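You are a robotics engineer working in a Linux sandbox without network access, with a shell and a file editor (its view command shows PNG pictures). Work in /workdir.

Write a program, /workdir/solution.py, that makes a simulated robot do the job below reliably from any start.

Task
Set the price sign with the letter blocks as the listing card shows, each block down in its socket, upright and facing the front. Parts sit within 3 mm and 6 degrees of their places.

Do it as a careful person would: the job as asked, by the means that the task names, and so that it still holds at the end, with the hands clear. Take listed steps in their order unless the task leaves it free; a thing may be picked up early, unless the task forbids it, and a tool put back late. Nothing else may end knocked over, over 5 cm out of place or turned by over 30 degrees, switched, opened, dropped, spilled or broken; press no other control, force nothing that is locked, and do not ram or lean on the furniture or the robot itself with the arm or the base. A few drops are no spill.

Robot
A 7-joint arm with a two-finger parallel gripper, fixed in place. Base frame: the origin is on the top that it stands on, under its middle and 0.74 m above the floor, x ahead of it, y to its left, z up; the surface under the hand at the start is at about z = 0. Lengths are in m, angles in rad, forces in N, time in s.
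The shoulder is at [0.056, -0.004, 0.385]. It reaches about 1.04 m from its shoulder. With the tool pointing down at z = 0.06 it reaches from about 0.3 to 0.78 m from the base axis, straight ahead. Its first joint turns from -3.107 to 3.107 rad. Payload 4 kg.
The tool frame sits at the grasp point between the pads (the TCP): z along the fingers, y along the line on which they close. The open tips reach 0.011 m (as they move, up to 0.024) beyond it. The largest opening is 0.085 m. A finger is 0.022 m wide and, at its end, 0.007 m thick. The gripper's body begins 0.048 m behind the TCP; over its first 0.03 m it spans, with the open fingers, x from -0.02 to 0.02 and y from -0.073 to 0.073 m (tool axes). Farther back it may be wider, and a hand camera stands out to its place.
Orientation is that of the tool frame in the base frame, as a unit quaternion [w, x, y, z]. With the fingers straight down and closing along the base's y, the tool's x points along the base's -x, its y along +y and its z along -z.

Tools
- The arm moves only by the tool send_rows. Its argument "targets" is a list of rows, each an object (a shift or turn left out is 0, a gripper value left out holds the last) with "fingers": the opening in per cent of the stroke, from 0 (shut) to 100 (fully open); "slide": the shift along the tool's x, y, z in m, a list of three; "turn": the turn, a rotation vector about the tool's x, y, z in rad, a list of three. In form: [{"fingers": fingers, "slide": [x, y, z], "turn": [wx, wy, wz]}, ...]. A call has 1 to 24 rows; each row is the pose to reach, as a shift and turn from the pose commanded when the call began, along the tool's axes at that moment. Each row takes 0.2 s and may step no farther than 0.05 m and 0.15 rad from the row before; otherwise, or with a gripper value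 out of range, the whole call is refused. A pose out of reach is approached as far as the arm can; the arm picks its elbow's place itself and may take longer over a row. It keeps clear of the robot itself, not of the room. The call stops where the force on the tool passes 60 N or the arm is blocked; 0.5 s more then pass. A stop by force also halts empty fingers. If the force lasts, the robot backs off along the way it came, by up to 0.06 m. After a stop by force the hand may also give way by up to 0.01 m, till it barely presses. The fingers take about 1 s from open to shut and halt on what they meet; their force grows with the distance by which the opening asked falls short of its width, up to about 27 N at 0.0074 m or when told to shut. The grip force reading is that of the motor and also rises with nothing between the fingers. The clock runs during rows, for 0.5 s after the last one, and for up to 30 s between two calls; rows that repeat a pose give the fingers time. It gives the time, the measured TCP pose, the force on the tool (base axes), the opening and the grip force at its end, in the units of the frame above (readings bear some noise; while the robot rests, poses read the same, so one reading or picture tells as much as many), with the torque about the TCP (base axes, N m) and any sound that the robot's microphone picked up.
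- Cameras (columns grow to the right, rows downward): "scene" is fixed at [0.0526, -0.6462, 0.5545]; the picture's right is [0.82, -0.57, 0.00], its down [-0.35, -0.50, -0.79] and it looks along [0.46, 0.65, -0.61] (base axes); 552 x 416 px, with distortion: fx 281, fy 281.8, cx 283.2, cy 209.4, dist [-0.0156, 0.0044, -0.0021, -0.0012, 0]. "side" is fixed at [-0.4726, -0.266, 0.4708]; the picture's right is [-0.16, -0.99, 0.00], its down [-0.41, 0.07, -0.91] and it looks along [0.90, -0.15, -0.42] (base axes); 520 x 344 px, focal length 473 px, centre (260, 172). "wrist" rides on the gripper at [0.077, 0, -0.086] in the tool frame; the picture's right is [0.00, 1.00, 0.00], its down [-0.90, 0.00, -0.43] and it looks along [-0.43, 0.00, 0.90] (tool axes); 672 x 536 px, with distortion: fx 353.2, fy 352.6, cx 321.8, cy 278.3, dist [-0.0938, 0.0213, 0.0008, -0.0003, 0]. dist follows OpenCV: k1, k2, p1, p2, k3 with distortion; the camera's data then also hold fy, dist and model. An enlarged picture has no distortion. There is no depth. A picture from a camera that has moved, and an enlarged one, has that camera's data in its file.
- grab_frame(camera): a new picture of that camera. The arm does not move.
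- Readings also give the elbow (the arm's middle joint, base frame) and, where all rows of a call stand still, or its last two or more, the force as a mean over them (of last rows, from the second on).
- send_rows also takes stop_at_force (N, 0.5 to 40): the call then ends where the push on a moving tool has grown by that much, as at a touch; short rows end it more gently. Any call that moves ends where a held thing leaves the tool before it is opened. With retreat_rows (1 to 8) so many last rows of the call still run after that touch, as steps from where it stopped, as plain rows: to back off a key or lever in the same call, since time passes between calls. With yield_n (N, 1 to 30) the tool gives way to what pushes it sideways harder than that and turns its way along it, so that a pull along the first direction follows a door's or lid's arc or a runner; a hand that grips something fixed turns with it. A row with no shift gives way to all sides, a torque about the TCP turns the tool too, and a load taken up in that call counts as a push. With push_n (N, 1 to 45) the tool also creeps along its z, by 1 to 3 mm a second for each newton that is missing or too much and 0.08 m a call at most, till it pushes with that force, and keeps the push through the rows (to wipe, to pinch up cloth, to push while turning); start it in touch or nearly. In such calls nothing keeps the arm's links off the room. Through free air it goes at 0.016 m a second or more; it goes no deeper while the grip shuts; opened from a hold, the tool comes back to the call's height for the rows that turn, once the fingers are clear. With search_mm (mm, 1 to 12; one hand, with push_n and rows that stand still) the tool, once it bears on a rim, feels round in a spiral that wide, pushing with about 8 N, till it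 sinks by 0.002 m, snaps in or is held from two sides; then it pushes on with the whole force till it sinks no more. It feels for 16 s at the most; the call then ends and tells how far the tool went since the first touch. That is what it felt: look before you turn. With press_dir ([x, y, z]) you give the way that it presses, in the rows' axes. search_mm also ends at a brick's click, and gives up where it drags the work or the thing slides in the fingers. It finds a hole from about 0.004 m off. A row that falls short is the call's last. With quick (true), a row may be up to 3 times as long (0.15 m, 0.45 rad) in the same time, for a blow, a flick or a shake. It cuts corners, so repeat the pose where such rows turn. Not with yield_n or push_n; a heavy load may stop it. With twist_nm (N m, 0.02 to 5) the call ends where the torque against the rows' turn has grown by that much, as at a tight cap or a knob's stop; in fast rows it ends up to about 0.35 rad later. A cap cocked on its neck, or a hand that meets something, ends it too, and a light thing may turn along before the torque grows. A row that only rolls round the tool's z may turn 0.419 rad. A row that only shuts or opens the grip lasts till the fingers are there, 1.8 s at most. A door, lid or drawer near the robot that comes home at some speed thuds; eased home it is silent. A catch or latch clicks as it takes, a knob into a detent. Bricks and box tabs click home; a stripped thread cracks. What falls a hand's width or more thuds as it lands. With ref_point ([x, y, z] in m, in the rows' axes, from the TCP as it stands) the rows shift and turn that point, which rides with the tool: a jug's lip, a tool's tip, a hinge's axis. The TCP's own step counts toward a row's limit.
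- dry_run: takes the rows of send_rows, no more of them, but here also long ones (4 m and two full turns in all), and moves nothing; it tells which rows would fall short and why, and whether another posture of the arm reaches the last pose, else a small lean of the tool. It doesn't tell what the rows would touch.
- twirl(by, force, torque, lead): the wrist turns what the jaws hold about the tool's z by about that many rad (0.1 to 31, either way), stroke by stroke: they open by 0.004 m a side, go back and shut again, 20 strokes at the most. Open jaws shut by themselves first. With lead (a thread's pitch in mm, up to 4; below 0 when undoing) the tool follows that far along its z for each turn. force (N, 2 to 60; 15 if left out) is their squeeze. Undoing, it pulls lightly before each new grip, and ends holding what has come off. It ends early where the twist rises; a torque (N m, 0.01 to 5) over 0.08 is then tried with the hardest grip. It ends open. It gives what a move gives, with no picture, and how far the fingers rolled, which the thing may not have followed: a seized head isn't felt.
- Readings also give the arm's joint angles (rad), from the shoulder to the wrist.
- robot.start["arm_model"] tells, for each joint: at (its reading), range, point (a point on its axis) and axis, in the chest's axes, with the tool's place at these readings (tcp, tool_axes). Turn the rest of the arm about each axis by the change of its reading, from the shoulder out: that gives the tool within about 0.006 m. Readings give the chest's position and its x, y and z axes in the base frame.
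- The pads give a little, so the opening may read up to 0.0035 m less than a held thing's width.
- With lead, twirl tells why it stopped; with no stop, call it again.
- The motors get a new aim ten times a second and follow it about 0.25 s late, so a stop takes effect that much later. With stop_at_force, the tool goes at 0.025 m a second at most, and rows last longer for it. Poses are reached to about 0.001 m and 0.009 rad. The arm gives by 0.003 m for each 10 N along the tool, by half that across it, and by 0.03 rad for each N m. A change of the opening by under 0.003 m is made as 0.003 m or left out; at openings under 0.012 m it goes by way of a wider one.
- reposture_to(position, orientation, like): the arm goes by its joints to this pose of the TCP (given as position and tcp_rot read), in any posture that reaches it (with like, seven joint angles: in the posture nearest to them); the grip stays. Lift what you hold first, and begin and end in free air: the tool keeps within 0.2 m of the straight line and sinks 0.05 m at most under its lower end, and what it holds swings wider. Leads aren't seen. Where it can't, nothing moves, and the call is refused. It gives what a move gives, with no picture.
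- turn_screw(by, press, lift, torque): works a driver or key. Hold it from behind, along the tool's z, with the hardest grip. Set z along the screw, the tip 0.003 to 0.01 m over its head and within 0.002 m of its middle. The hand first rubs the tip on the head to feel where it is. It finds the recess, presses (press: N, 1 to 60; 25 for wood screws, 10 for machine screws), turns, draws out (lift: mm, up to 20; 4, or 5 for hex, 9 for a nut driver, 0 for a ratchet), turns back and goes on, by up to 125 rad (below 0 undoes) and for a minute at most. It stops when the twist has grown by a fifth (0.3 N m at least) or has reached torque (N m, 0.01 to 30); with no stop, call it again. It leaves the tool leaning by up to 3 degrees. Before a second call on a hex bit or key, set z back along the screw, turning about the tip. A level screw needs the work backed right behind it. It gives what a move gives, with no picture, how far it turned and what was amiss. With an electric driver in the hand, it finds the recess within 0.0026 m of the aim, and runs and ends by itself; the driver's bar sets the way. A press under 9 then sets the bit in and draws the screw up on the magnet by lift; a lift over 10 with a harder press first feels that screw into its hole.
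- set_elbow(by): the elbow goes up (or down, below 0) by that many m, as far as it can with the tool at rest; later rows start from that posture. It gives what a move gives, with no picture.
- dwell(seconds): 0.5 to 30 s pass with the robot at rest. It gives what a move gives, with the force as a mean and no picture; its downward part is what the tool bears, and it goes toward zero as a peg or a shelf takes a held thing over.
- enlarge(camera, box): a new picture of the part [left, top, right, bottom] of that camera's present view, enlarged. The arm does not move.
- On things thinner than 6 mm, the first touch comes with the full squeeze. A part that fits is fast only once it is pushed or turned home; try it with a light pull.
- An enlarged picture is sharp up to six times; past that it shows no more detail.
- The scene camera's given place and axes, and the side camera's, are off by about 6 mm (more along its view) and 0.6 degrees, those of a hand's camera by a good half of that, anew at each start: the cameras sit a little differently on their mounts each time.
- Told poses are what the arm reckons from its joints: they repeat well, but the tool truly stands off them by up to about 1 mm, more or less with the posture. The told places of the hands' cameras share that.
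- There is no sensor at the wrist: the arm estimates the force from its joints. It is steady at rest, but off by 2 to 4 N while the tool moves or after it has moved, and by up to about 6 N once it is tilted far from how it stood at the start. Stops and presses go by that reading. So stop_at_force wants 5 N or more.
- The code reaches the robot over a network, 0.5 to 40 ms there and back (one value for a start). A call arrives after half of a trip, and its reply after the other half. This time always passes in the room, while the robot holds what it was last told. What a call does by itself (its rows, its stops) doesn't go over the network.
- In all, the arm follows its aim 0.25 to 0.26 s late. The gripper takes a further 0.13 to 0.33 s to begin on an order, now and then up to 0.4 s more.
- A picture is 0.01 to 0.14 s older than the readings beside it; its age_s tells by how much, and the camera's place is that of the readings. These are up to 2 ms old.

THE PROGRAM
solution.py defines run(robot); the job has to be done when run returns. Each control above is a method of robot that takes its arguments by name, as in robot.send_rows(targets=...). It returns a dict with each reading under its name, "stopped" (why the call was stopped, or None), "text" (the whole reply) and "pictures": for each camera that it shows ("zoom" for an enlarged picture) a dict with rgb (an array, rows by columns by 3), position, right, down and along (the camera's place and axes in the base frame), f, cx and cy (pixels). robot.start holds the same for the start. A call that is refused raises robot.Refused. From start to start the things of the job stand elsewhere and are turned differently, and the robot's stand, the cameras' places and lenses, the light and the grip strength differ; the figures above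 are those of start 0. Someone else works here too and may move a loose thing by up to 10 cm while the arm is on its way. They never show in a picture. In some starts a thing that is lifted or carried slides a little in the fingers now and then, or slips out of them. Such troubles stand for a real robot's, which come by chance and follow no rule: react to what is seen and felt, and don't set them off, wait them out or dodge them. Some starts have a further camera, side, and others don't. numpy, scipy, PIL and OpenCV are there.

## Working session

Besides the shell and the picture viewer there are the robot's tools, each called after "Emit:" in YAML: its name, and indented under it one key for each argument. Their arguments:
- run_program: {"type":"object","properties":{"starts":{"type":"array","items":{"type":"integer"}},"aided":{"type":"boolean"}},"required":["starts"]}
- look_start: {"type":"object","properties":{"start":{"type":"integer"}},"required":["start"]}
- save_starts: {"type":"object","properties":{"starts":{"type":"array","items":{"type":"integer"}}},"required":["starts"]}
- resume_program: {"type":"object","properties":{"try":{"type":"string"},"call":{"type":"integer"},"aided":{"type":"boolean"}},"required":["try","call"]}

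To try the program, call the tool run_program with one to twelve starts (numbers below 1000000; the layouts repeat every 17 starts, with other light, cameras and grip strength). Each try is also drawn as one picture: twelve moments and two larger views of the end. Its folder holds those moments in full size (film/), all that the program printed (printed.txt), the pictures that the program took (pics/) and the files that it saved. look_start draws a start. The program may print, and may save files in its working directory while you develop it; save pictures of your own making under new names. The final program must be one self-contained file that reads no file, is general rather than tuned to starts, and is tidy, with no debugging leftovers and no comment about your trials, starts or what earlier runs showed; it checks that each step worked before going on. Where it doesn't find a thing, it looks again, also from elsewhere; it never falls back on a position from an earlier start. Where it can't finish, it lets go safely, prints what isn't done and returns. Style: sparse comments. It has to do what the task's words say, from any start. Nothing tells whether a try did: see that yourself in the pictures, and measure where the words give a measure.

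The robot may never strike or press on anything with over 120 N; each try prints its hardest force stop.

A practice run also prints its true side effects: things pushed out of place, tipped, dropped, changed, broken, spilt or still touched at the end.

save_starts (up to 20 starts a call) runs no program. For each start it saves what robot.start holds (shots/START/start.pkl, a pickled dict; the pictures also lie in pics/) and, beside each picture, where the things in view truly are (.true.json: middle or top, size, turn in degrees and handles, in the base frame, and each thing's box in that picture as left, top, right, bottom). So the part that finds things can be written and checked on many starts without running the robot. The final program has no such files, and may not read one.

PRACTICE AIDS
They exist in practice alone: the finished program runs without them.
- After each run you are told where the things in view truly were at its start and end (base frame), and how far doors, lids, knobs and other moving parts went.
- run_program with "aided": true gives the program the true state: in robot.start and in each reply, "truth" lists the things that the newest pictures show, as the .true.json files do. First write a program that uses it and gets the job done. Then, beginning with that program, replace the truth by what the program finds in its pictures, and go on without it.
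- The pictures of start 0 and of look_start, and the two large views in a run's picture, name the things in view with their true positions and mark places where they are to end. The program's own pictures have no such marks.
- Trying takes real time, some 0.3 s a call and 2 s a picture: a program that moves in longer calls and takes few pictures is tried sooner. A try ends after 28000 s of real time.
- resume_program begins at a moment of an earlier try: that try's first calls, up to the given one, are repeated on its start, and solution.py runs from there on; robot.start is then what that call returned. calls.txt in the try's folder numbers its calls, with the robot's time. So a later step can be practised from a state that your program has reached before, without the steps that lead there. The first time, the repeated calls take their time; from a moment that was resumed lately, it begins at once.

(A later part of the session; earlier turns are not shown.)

```bash
cd /workdir && cat src/f_watch.py src/d_eyes.py
```

```text
# ---------------------------------------------------------------- keeping track of things

class Watch(Room):
    """Finds the sign, the card and the blocks, and follows them when they move."""

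    def __init__(self, robot):
        super().__init__(robot)
        self.glyphs = {}
        self.homes = {}
        self.last_seen = {}
        self.unsearched = {}

    def toward(self, x, y):
        """A side to look from, in the sign's axes."""
        return self.sign[:3, :3] @ np.array([x, y, 1.0])

    def on_sign(self, block):
        return (np.abs(carry(inv(self.sign), block.T[:3, 3])[:2]) < SIGN).all()

    def occupant(self, socket):
        return next((b for b in self.blocks if b.socket == socket), None)

    def goal(self, key):
        return self.homes[key] if key in self.homes else seat(self.sign, key)

    def is_set(self, key):
        block = self.block_for(key) if key in self.homes else self.occupant(key)
        if block is None or not block.sure or not block.shows(key):
            return False
        distance, angle = apart(block.T, self.goal(key))
        return distance < 0.04 and angle < 0.4 and upright(block.T)

    def block_for(self, key):
        free = [b for b in self.blocks if b.shows(key) and (b.socket in (None, key) or not self.is_set(b.socket))]
        return max(free, key=lambda b: b.scores[key], default=None)

    def note_spares(self):
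        """Remembers the blocks that the sign doesn't need, to set them up again should one be knocked."""
        known = [self.block_for(key) for key in self.glyphs]
        for block in self.blocks:
            standing = upright(block.T) and not self.on_sign(block)
            glyph = standing and block not in known and len(block.sights) > 1 and block.label(LABELS[0])[1]
            if glyph:
                key = ("spare", len(self.last_seen))
                self.glyphs[key], self.homes[key], self.last_seen[key] = glyph, block.T, block.T[:3, 3]
                block.scores, block.sure = {key: 1.0}, True

    def drop_phantoms(self):
        """With every block accounted for, a nameless one that lies, or is on the sign, is a trick of the light."""
        known = [self.block_for(key) for key in self.glyphs]
        if self.homes and None not in known:
            self.blocks = [b for b in self.blocks if b in known or (upright(b.T) and not self.on_sign(b))]

    def sign_model(self):
        return sign_edges([b.socket for b in self.blocks if b.socket])

    def move_sign(self, T):
        for block in filter(self.on_sign, self.blocks):
            block.T = T @ inv(self.sign) @ block.T
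        self.sign = T

    def swung_to(self, point):
        """The hand at that point with its last joint as it is."""
        arm = self.arm
        swing = arm.bearing(point) - arm.bearing(arm.aim[:3, 3])
        return arm.into_reach(pose(point, turn(UP * swing) @ arm.aim[:3, :3]))

    def rough_sign(self):
        """Where the sign may be: by the pictures from where the hand is, then with the hand swung to either side."""
        arm = self.arm
        ahead = arm.aim[:3, 3]
        for camera in sorted(self.robot.start["pictures"], key=("scene", "wrist", "side").index):
            yield from wooden_places(View(self.robot.grab_frame(camera=camera)["pictures"][camera]), ahead)
        for swing in (0, -0.5, 0.5):
            spot = arm.shoulder * [1, 1, 0] + turn(UP * (arm.bearing(ahead) + swing)) @ [0.3, 0, 0.42]
            arm.follow(arm.line(arm.aim, self.swung_to(spot)))
            yield from wooden_places(self.snap(), spot)

    def sight_in(self):
        """Looks at the sign from three sides to learn how the hand's camera truly sits."""
        model, views, seen = sign_edges(), [], []
        self.card = placed(span((-1, 1), (0.18, 1), (0, 2)), self.sign)
        for yaw, back in ((np.pi / 2, 0.15), (0, 0), (-np.pi / 2, -0.5)):
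            if self.go_look(self.sign[:3, 3] + UP * 0.045, 0.23, self.toward(0, back), heading(self.sign) + yaw):
                view = self.snap(corners(shifted(self.sign, UP * 0.022), [0.125, 0.09, 0.022]))
                T = sign_near(view, model, [self.sign])
                if T is not None:
                    views.append(view)
                    seen.append(T)
        if len(views) < 2:
            return False
        self.sign = calibrate(views, seen, model, self.sign, self.mount)
        return all(fit([view], model, self.sign, [0.001], NOTHING)[1] > 0.75 for view in views)

    def find_sign(self):
        arm = self.arm
        arm.follow(arm.line(arm.aim, shifted(arm.aim, UP * (0.37 - arm.aim[2, 3]))), STROKE)
        for place in self.rough_sign():
            if 0.25 < norm(place[:2, 3]) < 0.8:
                arm.follow(arm.line(arm.aim, self.swung_to(place[:3, 3] + UP * 0.35)))
                arm.unwind()
                for _ in range(3):
                    self.mount[:] = np.eye(4)
                    self.sign = spot_sign(self.snap(), place[:3, 3], sign_edges())
                    if self.sign is None:
                        break
                    if self.sight_in():
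                        return
                    self.go_look(self.sign[:3, 3] + UP * 0.045, 0.38)
        raise Stuck("the sign was not found")

    def find_sign_again(self):
        self.go(self.arm.line(self.arm.aim, self.arm.into_reach(shifted(self.arm.aim, UP * 0.06))))
        for distance, x, y in ((0.36, 0, 0), (0.42, 0, -0.4), (0.42, 0.3, 0), (0.42, -0.3, 0)):
            if self.go_look(self.sign[:3, 3] + UP * 0.045, distance, self.toward(x, y)):
                found = spot_sign(self.snap(), self.sign[:3, 3], self.sign_model())
                if found is not None:
                    return self.move_sign(found)
        raise Stuck("the sign was not found again")

    def sign_stayed(self, view):
        """Refines the sign's pose where the view shows enough of it; False if it isn't there."""
        model, blockers = self.sign_model(), joined(block_box(b.T) for b in self.blocks if not b.socket)
        level = shifted(self.sign, -UP * self.sign[2, 3])
        T, share, count = fit([view], model, level, (0.003, 0.0015, 0.001), blockers, NEARLY_STILL)
        if count < 40:
            return True
        if share < 0.8:
            far = fit([view], model, level, (0.01, 0.006, 0.003, 0.0015, 0.001), blockers)
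            T, share, _ = far if far[1] > share + 0.1 else (T, share, count)
        if share > 0.62:
            self.move_sign(T)
        return share > 0.62

    def read_listing(self):
        for x, distance in ((0, 0.45), (0, 0.55), (-0.15, 0.5), (0.15, 0.5)):
            if self.go_look(carry(self.sign, [x, 0.26, 0.11]), distance, self.toward(0, -1.25),
                            heading(self.sign) - np.pi / 2):
                card = find_card(self.snap(), self.sign @ pose(EY * 0.2))
                if card is not None:
                    cells = np.concatenate([corners(card @ cell(s), [0.04, 0.05, 0]) for s in SOCKETS])
                    glyphs = read_card(self.snap(cells), card)
                    if glyphs:
                        self.glyphs, self.card = glyphs, card_boxes(card)
                        return
        raise Stuck("the listing card could not be read")

    def survey(self):
        """Finds the boards from high up and looks over each, from above and from the front."""
        self.go_look(self.sign[:3, 3] + UP * 0.045, 0.45, self.toward(0, -0.2), heading(self.sign) - np.pi / 2)
        found = patches(self.snap(), is_green, self.sign[:3, 3] + UP * BOARD_TOP, 0.6, 0.003)
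        self.boards = joined(box(T[:3, 3], [*(half + 0.003), BOARD_TOP], T[:3, :3])
                             for area, T, half in found if area > 0.008)
        for board, side in itertools.product(self.boards, (UP, self.toward(0, -0.5))):
            self.look_over(board[:3], side)

    def look_over(self, place, side=UP):
        target = np.array([*place[:2], 0.048])
        return self.observe(target, 0.12) if self.go_look(target, 0.26, side, but=self.blocks) else None

    def observe(self, centre, half):
        """Brings what is known round a place up to date with a new picture."""
        view = self.snap(corners(pose([*centre[:2], 0.04]), [half, half, 0.04]))
        at_sign = norm((centre - self.sign[:3, 3])[:2]) < 0.13
        if at_sign and not self.sign_stayed(view):
            self.find_sign_again()
            raise Stuck("the sign has been moved")

        def off_centre(T):
            return norm((T[:3, 3] - centre)[:2])

        doubtful = []
        for block in [b for b in self.blocks if off_centre(b.T) < 1.42 * half and (at_sign or not b.socket)]:
            T, share = fit_block(view, block.T, self.solids(block), (0.003, 0.002, 0.001)[bool(block.socket):])
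            if share is None:
                continue
            still = apart(T, block.T)[0] < 0.0025 + 0.02 * off_centre(block.T)
            if share < CLEARLY or (block.socket and not still):
                self.blocks.remove(block)
                if share > HARDLY and still and (block.scores or len(block.sights) > 1):
                    doubtful.append(block)
            elif not block.socket:
                block.T = T
        self.blocks += [b for b in doubtful if b.socket]
        for socket in SOCKETS:
            T = seat(self.sign, socket)
            if at_sign and off_centre(T) < 1.42 * half and clearance(block_box(T), self.block_boxes()) > -0.002:
                found = block_at(view, T, self.solids())
                if found is not None and apart(found, T)[0] < 0.002:
                    self.blocks.append(Block(T, socket))
        self.blocks += map(Block, spot_blocks(view, centre, half, self.sign, joined([self.solids(), self.card])))
        self.blocks += [b for b in doubtful if not b.socket and clearance(block_box(b.T), self.block_boxes()) > -0.002]
        for block in [b for b in self.blocks if off_centre(b.T) < 1.42 * half]:
            if not block.sure:
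                block.read(view, self.solids(block), self.glyphs)
            self.last_seen.update({key: block.T[:3, 3] for key in self.glyphs if block.shows(key)})
        return view

    def examine(self, block, key):
        """Looks at a block from its corners until its way round is clear, or that it isn't the one sought."""
        block.examined.add(key)
        level = max(block.T[:3, :3].T, key=lambda axis: norm(axis[:2]))
        sides = [turn(UP * (k + 0.5) * np.pi / 2) @ level + UP * 1.1 for k in range(4)]
        sides.sort(key=lambda side: -side @ self.toward(0, -1))
        for side in (sides[k] for k in (0, 3, 1, 2)):
            if block.sure or block not in self.blocks or block.scores.get(key, 1) < 0.8:
                return
            if self.go_look(block.T[:3, 3], 0.22, side, but=[block], leeway=0.55):
                self.observe(block.T[:3, 3], 0.06)

    def comb(self, place, thorough, recentre=True):
        """Looks at a place from three sides and keeps the new blocks that all views agree on, however they lean."""
        known = list(self.blocks)
        views = [self.look_over(place)]
        if not thorough and all(b in known for b in self.blocks):
            return
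        views += [self.look_over(place, self.toward(x, -0.3)) for x in (0.6, -0.6)]
        views = [view for view in views if view]
        doubtful = [b for b in self.blocks
                    if b not in known and agreement(views, b.T, self.solids(b), 0.0022)[0] < CLEARLY]
        self.blocks = [b for b in self.blocks if b not in doubtful]
        for _ in range(2 * (len(views) > 1)):
            T = leaning_block(views, place, 0.11, self.solids(), joined([STAND, self.card, self.block_boxes()]))
            if T is None:
                break
            block = Block(T)
            for view in views:
                block.read(view, self.solids(), self.glyphs)
            self.blocks.append(block)
        for block in doubtful if recentre else ():
            if clearance(block_box(block.T), self.block_boxes()) > -0.002:
                self.comb(block.T[:3, 3], True, recentre=False)

    def search(self, key):
        """Looks ever farther from where a block was last seen, going on where it was interrupted."""
        start = self.last_seen.get(key, self.sign[:3, 3])
        tiles = [carry(self.sign, [x, y, 0]) for x in np.arange(-3, 4) * 0.16 for y in (-0.2, -0.04, 0.12)]
        tiles.sort(key=lambda p: norm((p - start)[:2]))
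        glances = [(p, False) for p in tiles[:6]]
        stares = [(p, True) for p in (tiles if key in SOCKETS else tiles[:3])]
        looks = self.unsearched.setdefault(key, [(start, True), *glances, *stares])
        while looks and not self.block_for(key):
            self.comb(*looks.pop(0))
            for block in sorted(self.blocks, key=lambda b: norm(b.T[:3, 3] - start)):
                if not self.block_for(key) and key not in block.examined:
                    self.examine(block, key)
            for block in self.blocks:
                # A fallen block that hides its glyphs is taken for the lost one until it has been moved and read.
                if not (self.block_for(key) or upright(block.T) or any(map(block.shows, self.glyphs))):
                    block.scores = {key: 1.0}
        del self.unsearched[key]
        return self.block_for(key) is not None

    def free_spot(self):
        """A bare place on the table before the sign."""
        spots = [carry(self.sign, [x, y, 0]) * [1, 1, 0] for y in (-0.14, -0.17, -0.2)
                 for x in (0, -0.04, 0.04, -0.08, 0.08, -0.12, 0.12)]
        things = joined([self.card, self.boards, self.solids()])
        spots = [(p, gap) for p in spots if (gap := clearance(box(p, [0.02, 0.02, 0.1]), things, 0.05)) > 0.02]
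        for x in (0, 0.4, -0.4):
            if spots and self.go_look(carry(self.sign, [0, -0.17, 0.045]), 0.28, self.toward(x, 0)):
                view = self.snap()
                costs = [roughness(view, p, 0.04) + 3 * (0.05 - gap) + 0.002 * k for k, (p, gap) in enumerate(spots)]
                if min(costs) < 0.3:
                    return spots[np.argmin(costs)][0]
        raise Stuck("no free place to set a block down")


# ---------------------------------------------------------------- the robot in its room

TABLE = span((-2, 2), (-2, 2), (-0.2, 0))
GAZE = unit(np.array([-0.18, 0.0, 1.0]))


class Room:
    """What is known of the table, and safe ways to move and look over it."""

    def __init__(self, robot):
        self.robot = robot
        self.arm = Arm(robot)
        self.mount = np.eye(4)
        self.lens = robot.start["pictures"]["wrist"]
        self.lens_in_tool = inv(self.arm.tool) @ View(self.lens).told
        self.sign = None
        self.card = NOTHING
        self.boards = NOTHING
        self.blocks = []
        self.held = None
        self.in_hand = None

    def block_boxes(self, *but):
        return joined(block_box(b.T) for b in self.blocks if b not in but)

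    def solids(self, *but):
        sign = NOTHING if self.sign is None else placed(SIGN_BOXES, self.sign)
        return joined([STAND, sign, self.block_boxes(*but)])

    def obstacles(self, *but):
        return joined([TABLE, self.card, self.boards, self.solids(*but)])

    def load(self, opening=None):
        hand = hand_boxes(round(self.arm.opening if opening is None else opening, 3))
        return hand if self.held is None else joined([hand, block_box(self.in_hand)])

    def route(self, goal, opening=None):
        """The lowest clear way to a pose, or None."""
        arm, obstacles = self.arm, self.obstacles()
        load = self.load() if opening is None else joined([self.load(), self.load(opening)])
        ends = [(T, clearance(placed(load, T), obstacles)) for T in (arm.aim, goal)]

        def clear(T):
            least = min(gap - 0.001 + 0.2 * norm((T - end)[:2, 3]) for end, gap in ends)
            return clearance(placed(load, arm.into_reach(T)), obstacles) >= min(least, 0.012)

        if ends[1][1] < 0.001:
            return None
        for height in (0, 0.12, 0.14, 0.17, 0.21, 0.26, 0.32, 0.4):
            tops = [arm.into_reach(shifted(T, UP * (height - T[2, 3]))) if T[2, 3] < height - 0.005 else T
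                    for T in (arm.aim, goal)]
            legs = [(A, B) for A, B in itertools.pairwise([arm.aim, *tops, goal]) if A is not B]
            if all(clear(T) for A, B in legs for T in arm.line(A, B, 0.015, ease=False)):
                stride = 0.04 if self.held is None else 0.03
                return [arm.into_reach(T) for A, B in legs for T in arm.line(A, B, stride)] + [goal]
        return None

    def go(self, way, opening=None):
        why = self.arm.follow(way, opening)
        if why:
            raise Stuck(f"the arm stopped on its way ({why})")

    def travel(self, goal, opening=None):
        way = self.route(goal, opening)
        if way is None:
            raise Stuck("no clear way for the hand")
        self.go(way, opening)

    def view_from(self, tool):
        view = View(dict(self.lens, rgb=self.lens["rgb"][:1, :1]), self.mount, placed(self.load(), tool))
        view.told, view.size = tool @ self.lens_in_tool, np.array(self.lens["rgb"].shape[1::-1])
        return view

    def snap(self, points=None):
        """A picture from the hand, enlarged to those points."""
        frame = self.view_from(self.arm.tool)
        low, high = np.zeros(2), frame.size
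        if points is not None:
            at = frame.project(points)
            low, high = np.maximum(at.min(0) - 6, low), np.minimum(at.max(0) + 6, high)
        if points is None or (high - low).min() < 40:
            picture = self.robot.grab_frame(camera="wrist")["pictures"]["wrist"]
        else:
            picture = self.robot.enlarge(camera="wrist", box=[int(v) for v in (*low, *high)])["pictures"]["zoom"]
        return View(picture, self.mount, frame.hand)

    def straighten(self):
        """Brings the elbow back on top where it has wandered to the side."""
        arm = self.arm
        if arm.twisted():
            arm.state = self.robot.set_elbow(by=0.3)
            arm.aim = arm.tool
        if arm.twisted() and self.held is None:
            spot = carry(self.sign, [0, -0.1, 0.35])
            self.travel(arm.into_reach(pose(spot, tool_turn(arm.bearing(spot) + arm.roll(arm.aim) / 2, np.zeros(3)))))
            arm.unwind()

    def go_look(self, target, distance, side=UP, yaw=None, but=(), leeway=2):
        """Takes the camera to where it sees the target from about that side. False if there is no such place."""
        self.straighten()
        arm, options = self.arm, []
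        yaws = arm.bearing(target) + np.arange(-6, 7) * np.pi / 8 if yaw is None else yaw + np.array([0, -0.3, 0.3])
        for turned, lean, far in itertools.product(yaws, np.arange(-0.45, 0.95, 0.15), (1, 1.2, 1.5)):
            R = turn(UP * turned) @ turn(EY * lean) @ FINGERS_DOWN
            T = pose(target - R @ (GAZE * distance * far + CAMERA), R)
            aside = norm(-R @ GAZE - unit(side))
            if arm.reaches(T) and arm.slack(T) > 0.02 and aside < leeway:
                cost = (3 * aside + 2 * (far - 1) + 0.3 * abs(lean) + 5 * max(0.25 - arm.bend(T), 0)
                        + 0.15 * abs(arm.roll(T) - arm.roll(arm.aim)) + 0.1 * abs(arm.roll(T)))
                options.append((cost + (0 if yaw is None else abs(turned - yaw)), T))
        obstacles, load = joined([self.obstacles(), placed(TABLE, pose(UP * 0.05))]), self.load()
        for _, T in sorted(options, key=lambda o: o[0]):
            if (clearance(placed(load, T), obstacles, 0.04) > 0.03
                    and self.view_from(T).sees(target[None], self.solids(*but))[0]):
                way = self.route(T)
                if way and arm.can_follow(way):
                    self.go(way + [T])
                    return True
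        return False
```

Emit:
run_program:
  starts: [59,64,51,31]
  aided: true

```text
start 59: the program ran to its end; ended at 914 s after 538 calls; force stops 0; side effects: none; picture: runs/028_start59/film.png
truly, at the start (base frame, m): price sign base middle [0.478, -0.031, 0.022], turned -14.0 degrees; letter j block middle [0.237, 0.013, 0.027], turned -1.0 degrees; letter a block middle [0.655, 0.002, 0.027], turned -5.0 degrees; letter c block middle [0.72, 0.06, 0.027], turned -93.0 degrees; letter k block middle [0.304, 0.068, 0.027], turned -4.0 degrees; letter e block middle [0.169, -0.043, 0.027], turned -96.0 degrees; letter t block middle [0.713, -0.064, 0.027], turned -3.0 degrees; letter x block middle [0.778, -0.006, 0.027], turned -5.0 degrees; letter s block middle [0.181, 0.08, 0.027], turned -7.0 degrees; dollar sign block middle [0.293, -0.055, 0.027], turned -96.0 degrees; digit one block middle [0.782, 0.056, 0.027], turned -95.0 degrees; digit eight block middle [0.651, -0.06, 0.027], turned -5.0 degrees; listing card middle [0.47, 0.288, 0.133], turned -1.0 degrees; letter d block middle [0.658, 0.064, 0.027], turned 85.0 degrees; digit three block middle [0.717, -0.002, 0.027], turned 89.0 degrees; letter r block middle [0.299, 0.007, 0.027], turned -97.0 degrees
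truly, at the end (base frame, m): price sign base middle [0.478, -0.031, 0.022], turned -14.0 degrees; letter j block middle [0.413, 0.02, 0.051], turned -14.0 degrees; letter a block middle [0.443, 0.013, 0.051], turned -14.0 degrees; letter c block middle [0.472, 0.005, 0.051], turned -13.0 degrees; letter k block middle [0.5, -0.002, 0.051], turned -14.0 degrees; letter e block middle [0.53, -0.01, 0.051], turned -14.0 degrees; letter t block middle [0.559, -0.016, 0.051], turned -14.0 degrees; letter x block middle [0.397, -0.046, 0.029], turned -14.0 degrees; letter s block middle [0.427, -0.054, 0.029], turned -14.0 degrees; dollar sign block middle [0.484, -0.068, 0.029], turned -14.0 degrees; digit one block middle [0.514, -0.075, 0.029], turned -14.0 degrees; digit eight block middle [0.542, -0.082, 0.029], turned -14.0 degrees; letter r block middle [0.299, 0.007, 0.027], turned -96.0 degrees; letter d block middle [0.658, 0.064, 0.027], turned 85.0 degrees; digit three block middle [0.717, -0.002, 0.027], turned 89.0 degrees; first block board middle [0.237, 0.013, 0.004], turned -5.0 degrees
Looking again: the arm stopped on its way (dropped).
Looking again: the arm stopped on its way (stopped in row 4: the held thing left the tool; the commanded pose is now the measured one).
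Looking again: the arm stopped on its way (dropped).
Looking again: the arm stopped on its way (dropped).
Looking again: the arm stopped on its way (dropped).
Not done: a spare block is not back.

start 64: the program ran to its end; ended at 1093 s after 650 calls; force stops 0; side effects: none; picture: runs/028_start64/film.png
truly, at the start (base frame, m): price sign base middle [0.482, 0.012, 0.022], turned 5.0 degrees; letter j block middle [0.239, 0.011, 0.027], turned 5.0 degrees; letter a block middle [0.674, -0.001, 0.027], turned 7.0 degrees; letter c block middle [0.726, 0.069, 0.027], turned -82.0 degrees; letter k block middle [0.3, 0.074, 0.027], turned 2.0 degrees; letter e block middle [0.178, -0.052, 0.027], turned -89.0 degrees; letter t block middle [0.744, -0.054, 0.027], turned 8.0 degrees; letter x block middle [0.796, 0.016, 0.027], turned 7.0 degrees; letter s block middle [0.176, 0.072, 0.027], turned -1.0 degrees; dollar sign block middle [0.302, -0.05, 0.027], turned -90.0 degrees; digit one block middle [0.788, 0.078, 0.027], turned -83.0 degrees; digit eight block middle [0.682, -0.063, 0.027], turned 6.0 degrees; listing card middle [0.448, 0.304, 0.133], turned -6.0 degrees; digit five block middle [0.238, 0.073, 0.027], turned -1.0 degrees; letter r block middle [0.301, 0.012, 0.027], turned -90.0 degrees; first block board middle [0.239, 0.011, 0.004], turned 1.0 degrees
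truly, at the end (base frame, m): price sign base middle [0.483, 0.012, 0.022], turned 5.0 degrees; letter j block middle [0.405, 0.039, 0.051], turned 5.0 degrees; letter a block middle [0.435, 0.042, 0.051], turned 6.0 degrees; letter c block middle [0.465, 0.044, 0.051], turned 5.0 degrees; letter k block middle [0.495, 0.047, 0.051], turned 5.0 degrees; letter e block middle [0.525, 0.05, 0.051], turned 5.0 degrees; letter t block middle [0.555, 0.052, 0.051], turned 5.0 degrees; letter x block middle [0.796, 0.016, 0.027], turned 7.0 degrees; letter s block middle [0.442, -0.026, 0.029], turned 5.0 degrees; dollar sign block middle [0.501, -0.02, 0.029], turned 5.0 degrees; digit one block middle [0.8, 0.049, 0.027], turned -82.0 degrees; digit eight block middle [0.561, -0.015, 0.029], turned 6.0 degrees; letter r block middle [0.301, 0.012, 0.027], turned -90.0 degrees; letter d block middle [0.665, 0.06, 0.027], turned 96.0 degrees; letter m block middle [0.24, -0.051, 0.027], turned -1.0 degrees; digit three block middle [0.735, 0.007, 0.027], turned 101.0 degrees
Looking again: the fingers met something.
Looking again: the block is no longer where it was.
Looking again: the block slipped out.
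Looking again: the arm stopped on its way (dropped).
Looking again: the arm stopped on its way (dropped).
Looking again: the arm stopped on its way (dropped).
Looking again: the arm stopped on its way (stopped in row 6: the held thing left the tool; the commanded pose is now the measured one).
Looking again: the arm stopped on its way (stopped in row 12: the held thing left the tool; the commanded pose is now the measured one).
Looking again: the arm stopped on its way (stopped in row 6: the held thing left the tool; the commanded pose is now the measured one).
Looking again: no grasp for the block.
Looking again: no grasp for the block.
Looking again: no grasp for the block.
Looking again: no grasp for the block.
Looking again: no grasp for the block.
Looking again: no grasp for the block.
Looking again: no grasp for the block.
Looking again: no grasp for the block.
Looking again: no grasp for the block.
Looking again: no grasp for the block.
Looking again: no grasp for the block.
Not done: front row, place 1.
Not done: front row, place 5.

start 51: the program ran to its end; ended at 661 s after 428 calls; force stops 0; side effects: none; picture: runs/028_start51/film.png
truly, at the start (base frame, m): price sign base middle [0.308, -0.373, 0.022], turned -42.0 degrees; letter j block middle [0.166, -0.142, 0.027], turned -39.0 degrees; letter a block middle [0.469, -0.446, 0.027], turned -43.0 degrees; letter c block middle [0.557, -0.441, 0.027], turned -131.0 degrees; letter k block middle [0.253, -0.139, 0.027], turned -42.0 degrees; letter e block middle [0.078, -0.145, 0.027], turned -133.0 degrees; letter t block middle [0.474, -0.534, 0.027], turned -41.0 degrees; letter x block middle [0.562, -0.528, 0.027], turned -43.0 degrees; letter s block middle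 [0.163, -0.055, 0.027], turned -45.0 degrees; dollar sign block middle [0.168, -0.23, 0.027], turned -134.0 degrees; digit one block middle [0.603, -0.482, 0.027], turned -133.0 degrees; digit eight block middle [0.428, -0.493, 0.027], turned -43.0 degrees; listing card middle [0.515, -0.102, 0.133], turned -39.0 degrees; letter d block middle [0.51, -0.4, 0.027], turned 47.0 degrees; digit five block middle [0.208, -0.097, 0.027], turned -46.0 degrees; letter r block middle [0.211, -0.185, 0.027], turned -135.0 degrees
truly, at the end (base frame, m): price sign base middle [0.308, -0.373, 0.022], turned -42.0 degrees; letter j block middle [0.276, -0.298, 0.051], turned -42.0 degrees; letter a block middle [0.298, -0.317, 0.051], turned -42.0 degrees; letter c block middle [0.32, -0.338, 0.051], turned -42.0 degrees; letter k block middle [0.342, -0.358, 0.051], turned -42.0 degrees; letter e block middle [0.364, -0.378, 0.051], turned -42.0 degrees; letter t block middle [0.386, -0.398, 0.051], turned -42.0 degrees; letter x block middle [0.23, -0.347, 0.029], turned -42.0 degrees; letter s block middle [0.252, -0.368, 0.029], turned -42.0 degrees; dollar sign block middle [0.296, -0.408, 0.029], turned -41.0 degrees; digit one block middle [0.319, -0.428, 0.029], turned -42.0 degrees; digit eight block middle [0.341, -0.449, 0.029], turned -43.0 degrees; letter r block middle [0.211, -0.185, 0.027], turned -135.0 degrees; letter d block middle [0.51, -0.4, 0.027], turned 47.0 degrees; digit three block middle [0.515, -0.487, 0.027], turned 51.0 degrees; letter m block middle [0.123, -0.188, 0.027], turned -45.0 degrees
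Looking again: the arm stopped on its way (dropped).
Looking again: the arm stopped on its way (dropped).
Looking again: the block slipped out.
Looking again: the arm stopped on its way (dropped).
The sign is set as the card shows.

start 31: the program ran to its end; ended at 608 s after 383 calls; force stops 0; side effects: none; picture: runs/028_start31/film.png
truly, at the start (base frame, m): price sign base middle [0.491, -0.018, 0.022], turned -3.0 degrees; letter j block middle [0.228, 0.007, 0.027], turned 2.0 degrees; letter a block middle [0.66, 0.003, 0.027], turned -9.0 degrees; letter c block middle [0.73, 0.056, 0.027], turned -97.0 degrees; letter k block middle [0.291, 0.067, 0.027], turned -1.0 degrees; letter e block middle [0.164, -0.054, 0.027], turned -92.0 degrees; letter t block middle [0.713, -0.067, 0.027], turned -8.0 degrees; letter x block middle [0.783, -0.014, 0.027], turned -9.0 degrees; letter s block middle [0.167, 0.07, 0.027], turned -4.0 degrees; dollar sign block middle [0.288, -0.057, 0.027], turned -93.0 degrees; digit one block middle [0.792, 0.047, 0.027], turned -99.0 degrees; digit eight block middle [0.652, -0.059, 0.027], turned -9.0 degrees; digit three block middle [0.722, -0.006, 0.027], turned 84.0 degrees; letter l block middle [0.775, -0.076, 0.027], turned -11.0 degrees; letter d block middle [0.669, 0.064, 0.027], turned 80.0 degrees; second block board middle [0.722, -0.006, 0.004], turned -8.0 degrees
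truly, at the end (base frame, m): price sign base middle [0.492, -0.019, 0.022], turned -3.0 degrees; letter j block middle [0.418, 0.019, 0.051], turned -3.0 degrees; letter a block middle [0.448, 0.017, 0.051], turned -3.0 degrees; letter c block middle [0.478, 0.016, 0.051], turned -3.0 degrees; letter k block middle [0.508, 0.015, 0.051], turned -3.0 degrees; letter e block middle [0.539, 0.013, 0.051], turned -2.0 degrees; letter t block middle [0.569, 0.012, 0.051], turned -3.0 degrees; letter x block middle [0.416, -0.049, 0.029], turned -3.0 degrees; letter s block middle [0.445, -0.051, 0.029], turned -2.0 degrees; dollar sign block middle [0.505, -0.054, 0.029], turned -3.0 degrees; digit one block middle [0.535, -0.055, 0.029], turned -3.0 degrees; digit eight block middle [0.565, -0.056, 0.029], turned -3.0 degrees; letter r block middle [0.29, 0.005, 0.027], turned -93.0 degrees; letter d block middle [0.669, 0.064, 0.027], turned 80.0 degrees; digit three block middle [0.722, -0.006, 0.027], turned 84.0 degrees; second block board middle [0.722, -0.006, 0.004], turned -8.0 degrees
Looking again: the arm stopped on its way (dropped).
Looking again: the arm stopped on its way (dropped).
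Looking again: the arm stopped on its way (dropped).
Looking again: the arm stopped on its way (dropped).
The sign is set as the card shows.
```

```bash
cd /workdir && grep -v "hold d\|  pre\|STOP touch" runs/028_start64/log.txt | cut -c1-230 | uniq | head -190
```

```text
  24.0 #14 find_sign -> ([482.2, 12.5, -0.0], np.float64(5.6), [0.0, -0.0, 0.9])
  31.9 #24 observe [732.7, 9.3, 48.0] gone [] new A(673,-1,27)1.00 C(726,69,27)1.00 X~(796,17,27)1.00 ?~(735,8,27)0.78 8~(683,-63,27)1.00 T(744,-53,27)1.00 1(787,78,27)1.00 ?~(805,-44,27)0.57 ?~(664,60,27)0.72
  40.9 #30 observe [240.7, 9.5, 48.0] gone [] new J(239,11,27)1.00 ?~(240,-51,27)0.71 ?~(300,13,27)0.69 ?~(177,9,27)0.69 E(178,-53,27)1.00 $~(302,-49,27)1.00 ?~(237,73,27)0.87 S~(175,72,27)1.00 K(299,75,27)1.00
  45.5 #33 note_spares -> [('a', [735.0, 8.0]), ('b', [805.0, -44.0]), ('c', [665.0, 60.0]), ('d', [240.0, -51.0]), ('e', [301.0, 13.0]), ('f', [177.0, 10.0]), ('g', [237.0, 73.0])]
  52.2 #36 examine X X [796.3, 16.6, 27.0] -> X True 1.0 True
  52.2 #36 note_spares -> [('a', [735.0, 7.0]), ('b', [805.0, -45.0]), ('c', [665.0, 60.0]), ('d', [240.0, -51.0]), ('e', [301.0, 13.0]), ('f', [177.0, 10.0]), ('g', [237.0, 73.0])]
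  59.9 #40 examine $ $ [302.1, -49.3, 27.0] -> $ True 1.0 True
  59.9 #40 note_spares -> [('a', [735.0, 7.0]), ('b', [805.0, -45.0]), ('c', [665.0, 60.0]), ('d', [240.0, -51.0]), ('e', [300.0, 13.0]), ('f', [177.0, 10.0]), ('g', [237.0, 73.0])]
  67.5 #43 examine 8 8 [682.5, -61.8, 27.0] -> 8 True 1.0 True
  67.5 #43 note_spares -> [('a', [735.0, 7.0]), ('b', [805.0, -45.0]), ('c', [665.0, 60.0]), ('d', [240.0, -51.0]), ('e', [300.0, 13.0]), ('f', [177.0, 10.0]), ('g', [237.0, 73.0])]
  67.5 #44 pick 1 to [530, -17, 29] up c0.65 tilt 7>8 roll 1>103 w24
  81.0 #49 STOP 7: touch F [0.4, 1.1, 0.0] [784.9, 76.9, 68.4]
  81.0 #49 STUCK step the fingers met something
  82.7 #50 note_spares -> [('a', [735.0, 7.0]), ('b', [805.0, -45.0]), ('c', [665.0, 60.0]), ('d', [240.0, -51.0]), ('e', [300.0, 13.0]), ('f', [177.0, 10.0]), ('g', [237.0, 73.0])]
  82.7 #51 pick 1 to [530, -17, 29] up c1.43 tilt 22>23 roll 1>112 w24
  86.6 #53 observe [787.5, 77.7, 27.0] gone [('1', [787.5, 77.7, 27.0])] new 1(800,50,27)1.00
  86.6 #53 STUCK step the block is no longer where it was
  86.6 #53 note_spares -> [('a', [735.0, 7.0]), ('b', [805.0, -45.0]), ('c', [665.0, 60.0]), ('d', [240.0, -51.0]), ('e', [300.0, 13.0]), ('f', [177.0, 10.0]), ('g', [237.0, 73.0])]
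  86.6 #54 pick E to [524, 51, 51] up c1.66 tilt 30>30 roll 10>70 w24
 113.1 #68 STOP 8: touch F [-0.2, 0.6, 0.6] [522.7, 60.0, 81.9]
 113.1 #68 release off [0.1, 0.1, 0.7]
 116.0 #71 note_spares -> [('a', [735.0, 7.0]), ('b', [805.0, -45.0]), ('c', [665.0, 60.0]), ('d', [240.0, -51.0]), ('e', [300.0, 13.0]), ('f', [176.0, 10.0]), ('g', [237.0, 73.0])]
 116.0 #72 pick $ to [501, -20, 29] up c0.64 tilt 8>7 roll 9>93 w24
 137.5 #84 DROP $ [500.2, -17.8, 118.2] 0.0
 137.5 #84 STUCK step the block slipped out
 138.8 #85 search $
 138.8 #85 comb ([500.0, -18.0], True, {})
 152.9 #95   leaning [414.0, -27.2, 36.9] tilt 73 ('dollar sign block', [0.0, -0.2, -0.1], 73)
 152.9 #95 search -> True
 175.2 #102 examine $ S$ [413.8, -27.1, 36.5] -> $ True 1.0 True
 180.2 #105 free_spot -> [495.6, -126.5, -0.0]
 180.2 #106 pick $ to [496, -127, 19] up c4.95 tilt 38>52 roll 58>102 w24
 200.8 #117 STOP 6: touch F [0.1, -0.7, 0.1] [483.6, -142.3, 44.4]
 200.8 #117 release off [0.4, -1.5, 0.7]
 203.8 #121 pick J to [404, 40, 51] up c0.96 tilt 15>15 roll 1>-1 w24
 227.5 #135 STOP 9: touch F [0.2, 0.2, -0.6] [408.1, 40.4, 78.0]
 227.5 #135 release off [-0.1, 0.7, 0.5]
 230.1 #139 pick $ to [500, -20, 29] up c0.22 tilt 0>0 roll -24>-82 w24
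 244.4 #148 DROP $ [495.1, -127.1, 129.7] 0.0
 244.4 #148 STUCK step the arm stopped on its way (dropped)
 245.9 #149 search $
 245.9 #149 comb ([495.0, -127.0], True, {})
 248.2 #152 observe [495.1, -127.1, 48.0] gone [] new $_(502,-237,12)1.00
 258.4 #159 search -> True
 269.4 #162 free_spot -> [495.5, -126.7, 0.0]
 269.4 #163 pick $ to [496, -127, 19] up c3.63 tilt 37>52 roll -74>-44 w24
 284.9 #173 DROP $ [496.5, -185.1, 121.7] 0.0
 284.9 #173 STUCK step the arm stopped on its way (dropped)
 286.2 #174 search $
 286.2 #174 comb ([496.0, -185.0], True, {})
 288.0 #177 observe [496.5, -185.1, 48.0] gone [] new ?~_(520,-105,12)0.00
 315.9 #191 examine $ ? [521.0, -104.8, 12.0] -> $ True 0.99 True
 315.9 #191 search -> True
 321.2 #194 free_spot -> [415.4, -134.7, -0.0]
 321.2 #195 pick $ to [415, -135, 19] up c4.19 tilt 37>53 roll -70>-11 w24
 337.0 #204 DROP $ [472.1, -29.6, 116.1] 0.0
 337.0 #204 STUCK step the arm stopped on its way (dropped)
 338.5 #205 search $
 338.5 #205 comb ([472.0, -30.0], True, {})
 344.0 #209 STRAIGHTEN [0.93, 0.707, 1.148, 2.023, -0.695, 0.843, -0.672] -> [0.499, 0.483, 0.447, 2.007, -0.093, 0.661, -1.276]
 354.2 #216 comb ([485.0, -28.0], False, {})
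 364.5 #219 comb ([326.0, -43.0], False, {})
 367.6 #222 comb ([500.0, -187.0], False, {})
 371.2 #225 observe [500.1, -187.1, 48.0] gone [] new ?~_(464,-173,12)0.00
 400.9 #239 examine $ ? [463.9, -172.9, 12.0] -> $ True 0.99 True
 400.9 #239 search -> True
 406.3 #242 free_spot -> [574.9, -119.1, -0.0]
 406.3 #243 pick $ to [575, -119, 19] up c3.22 tilt 37>52 roll 47>-101 w24
 429.6 #255 STOP 7: touch F [1.5, 1.2, 0.0] [573.5, -100.2, 44.2]
 429.6 #255 release off [-0.1, -0.3, -0.1]
 438.1 #259 STRAIGHTEN [0.92, 1.412, 0.988, 1.552, -0.175, 0.775, -1.766] -> [0.475, 1.162, 0.154, 1.529, 0.894, 1.021, -2.574]
 438.1 #260 pick $ to [500, -20, 29] up c0.22 tilt 0>0 roll 19>-82 w24
 462.8 #275 STOP 9: touch F [0.2, 0.3, -0.5] [500.1, -20.3, 55.0]
 462.8 #275 release off [-0.1, 0.3, -0.1]
 465.6 #279 pick S to [440, -26, 29] up c1.82 tilt 30>30 roll -14>7 w24
 482.2 #288   sign True [0.2, 1.3, -0.3] 1.1
 489.7 #293 STOP 5: touch F [-0.3, 1.2, -0.2] [449.5, -24.3, 64.5]
 492.8 #294 PUSH None [449.8, -25.1, 53.3] [-3.3, -0.3, 8.8]
 492.8 #294 release off [-0.2, -0.6, -0.2]
 496.1 #298 pick 8 to [561, -14, 29] up c0.34 tilt 0>0 roll 13>7 w24
 518.4 #312 STOP 8: touch F [-0.3, -0.1, 0.3] [560.1, -14.9, 52.7]
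 518.4 #312 release off [-0.1, -0.2, 0.1]
 521.2 #316 pick A to [434, 41, 51] up c0.00 tilt 0>0 roll 6>-1 w24
 532.0 #323 STOP 6: the held thing left the tool F [0.0, -0.5, -1.0] [673.3, -0.7, 122.1]
 532.0 #323 STUCK step the arm stopped on its way (stopped in row 6: the held thing left the tool; the commanded pose is now the measured one)
 533.4 #324 search A
 533.4 #324 comb ([673.0, -1.0], True, {})
 535.2 #327 observe [673.3, -0.7, 48.0] gone [] new A(675,-1,27)1.00
 545.5 #334 search -> True
 545.5 #335 pick A to [434, 41, 51] up c0.00 tilt 0>0 roll 7>-1 w24
 577.5 #350 STOP 5: touch F [-0.5, -0.2, -0.2] [435.2, 42.5, 88.9]
 580.6 #351 PUSH None [435.5, 42.0, 78.1] [-2.4, 0.3, 8.4]
 580.6 #351 release off [-0.3, 0.1, -0.4]
 583.9 #355 pick C to [465, 45, 52] up c0.23 tilt 0>0 roll -87>-1 w24
 606.2 #369 STOP 4: touch F [-0.9, 1.8, -0.4] [465.6, 44.6, 85.9]
 609.4 #370 PUSH None [465.1, 44.6, 78.6] [-2.8, 0.7, 0.9]
 611.0 #371 STOP 4: touch F [-0.4, 0.2, -0.1] [464.9, 44.7, 74.7]
 611.0 #371 release off [-0.1, 0.0, -0.4]
 613.8 #375 pick K to [495, 48, 51] up c0.39 tilt 8>8 roll -12>-1 w24
 633.7 #389 STOP 4: touch F [-0.3, 0.8, -0.9] [496.9, 47.3, 88.2]
 636.9 #390 PUSH None [497.1, 48.1, 77.4] [-3.1, 1.2, 9.3]
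 636.9 #390 release off [0.5, 0.3, 0.6]
 640.3 #394 pick T to [555, 53, 51] up c0.00 tilt 0>0 roll 13>-1 w24
 661.4 #409 STOP 5: touch F [-0.3, 0.7, -1.6] [554.9, 52.9, 84.3]
 664.6 #410 PUSH None [554.8, 52.8, 73.3] [-3.6, 0.4, 10.0]
 664.6 #410 release off [-0.1, -0.6, -0.6]
 671.2 #416 free_spot -> [496.2, -127.5, 0.0]
 671.2 #416 hindrance 1
 677.5 #419 free_spot -> [496.2, -127.5, 0.0]
 677.5 #419 hindrance 1
 684.0 #422 free_spot -> [496.2, -127.5, 0.0]
 684.0 #422 hindrance a
 690.0 #425 free_spot -> [496.2, -127.5, 0.0]
 690.0 #426 pick a to [496, -127, 19] up c0.04 tilt 0>0 roll 11>21 w24
 710.4 #437 STOP 6: touch F [-0.5, 0.5, 0.5] [495.8, -128.1, 37.8]
 710.4 #437 release off [-0.1, -0.0, 0.5]
 713.3 #441 pick a to [735, 7, 27] up c0.02 tilt 0>0 roll 22>10 w24
 725.0 #449 STOP 12: the held thing left the tool F [-1.0, 1.0, -0.5] [735.2, 8.1, 121.6]
 725.0 #449 STUCK step the arm stopped on its way (stopped in row 12: the held thing left the tool; the commanded pose is now the measured one)
 726.3 #450 search a
 726.3 #450 comb ([735.0, 8.0], True, {})
 728.1 #453 observe [735.2, 8.1, 48.0] gone [] new a(721,-3,27)1.00
 737.9 #460 search -> True
 747.8 #463 free_spot -> [496.2, -127.5, 0.0]
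 747.8 #463 hindrance 1
 754.3 #466 free_spot -> [496.2, -127.5, 0.0]
 754.3 #466 hindrance 1
 760.8 #469 free_spot -> [496.2, -127.5, 0.0]
 760.8 #469 hindrance a
 766.9 #472 free_spot -> [496.2, -127.5, 0.0]
 766.9 #473 pick a to [496, -127, 19] up c0.03 tilt 0>0 roll 11>21 w24
 790.0 #485 STOP 6: touch F [-0.2, 0.7, -0.8] [494.7, -128.0, 38.6]
 790.0 #485 release off [-0.6, -0.5, 0.3]
 792.8 #489 pick a to [735, 7, 27] up c0.02 tilt 0>0 roll 22>10 w24
 804.1 #497 STOP 6: the held thing left the tool F [-1.0, -0.2, -1.4] [625.6, -53.7, 128.6]
 804.1 #497 TEXT heard: thud
 804.1 #497 STUCK step the arm stopped on its way (stopped in row 6: the held thing left the tool; the commanded pose is now the measured one)
 805.4 #498 search a
 805.4 #498 comb ([626.0, -54.0], True, {})
 807.3 #501 observe [625.6, -53.7, 48.0] gone [] new a(576,-82,19)1.00
 817.8 #508 search -> True
 817.8 #509 pick a to [735, 7, 27] up c0.01 tilt 0>0 roll 17>10 w24
 847.1 #521 release off [0.4, 0.1, 0.7]
 854.3 #527 free_spot -> [496.2, -127.5, 0.0]
 854.3 #527 hindrance 1
 860.4 #530 free_spot -> [496.2, -127.5, 0.0]
 860.4 #530 hindrance 1
 866.8 #533 free_spot -> [496.2, -127.5, 0.0]
 866.8 #533 hindrance a
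 872.9 #536 free_spot -> [496.2, -127.5, 0.0]
 872.9 #537 pick a to [496, -127, 19] up c0.03 tilt 0>0 roll 10>21 w24
 893.5 #548 STOP 6: touch F [-0.7, 0.8, 0.9] [496.5, -127.7, 38.2]
 893.5 #548 release off [-0.0, -0.1, 0.4]
 896.3 #552 pick a to [735, 7, 27] up c0.02 tilt 0>0 roll 22>10 w24
 913.9 #563 STOP 6: touch F [-1.0, 0.6, 0.5] [735.2, 7.4, 53.0]
 913.9 #563 release off [0.5, -0.1, -0.0]
 921.0 #569 free_spot -> [496.2, -127.5, 0.0]
 921.0 #569 hindrance 1
 921.0 #569 hindrance a
 929.3 #572 STUCK step no grasp for the block
 933.8 #575 free_spot -> [496.2, -127.5, 0.0]
 933.8 #575 hindrance X
 940.1 #578 free_spot -> [496.2, -127.5, 0.0]
 940.1 #578 hindrance X
 946.6 #581 free_spot -> [496.2, -127.5, 0.0]
 946.6 #581 hindrance a
 954.3 #584 STUCK step no grasp for the block
 959.0 #587 free_spot -> [496.2, -127.5, 0.0]
 959.0 #587 hindrance 1
 959.0 #587 hindrance a
 967.5 #590 STUCK step no grasp for the block
 972.0 #593 free_spot -> [496.2, -127.5, 0.0]
 972.0 #593 hindrance X
 972.0 #593 hindrance a
 983.7 #597 STUCK step no grasp for the block
 987.2 #598 STRAIGHTEN [-0.072, 1.199, -0.953, 0.75, 1.155, 1.381, 1.855] -> [0.089, 1.073, -0.302, 0.764, 0.548, 1.192, 2.033]
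 990.5 #601 free_spot -> [456.4, -131.1, 0.0]
 990.5 #601 hindrance 1
 990.5 #601 hindrance a
 999.0 #604 STUCK step no grasp for the block
1003.8 #607 free_spot -> [496.2, -127.5, 0.0]
1003.8 #607 hindrance X
1003.8 #607 hindrance a
1012.7 #610 STUCK step no grasp for the block
1017.1 #613 free_spot -> [496.2, -127.5, 0.0]
1017.1 #613 hindrance 1
1017.1 #613 hindrance a
1027.9 #617 STUCK step no grasp for the block
1032.6 #620 free_spot -> [496.2, -127.5, 0.0]
1032.6 #620 hindrance 1
```

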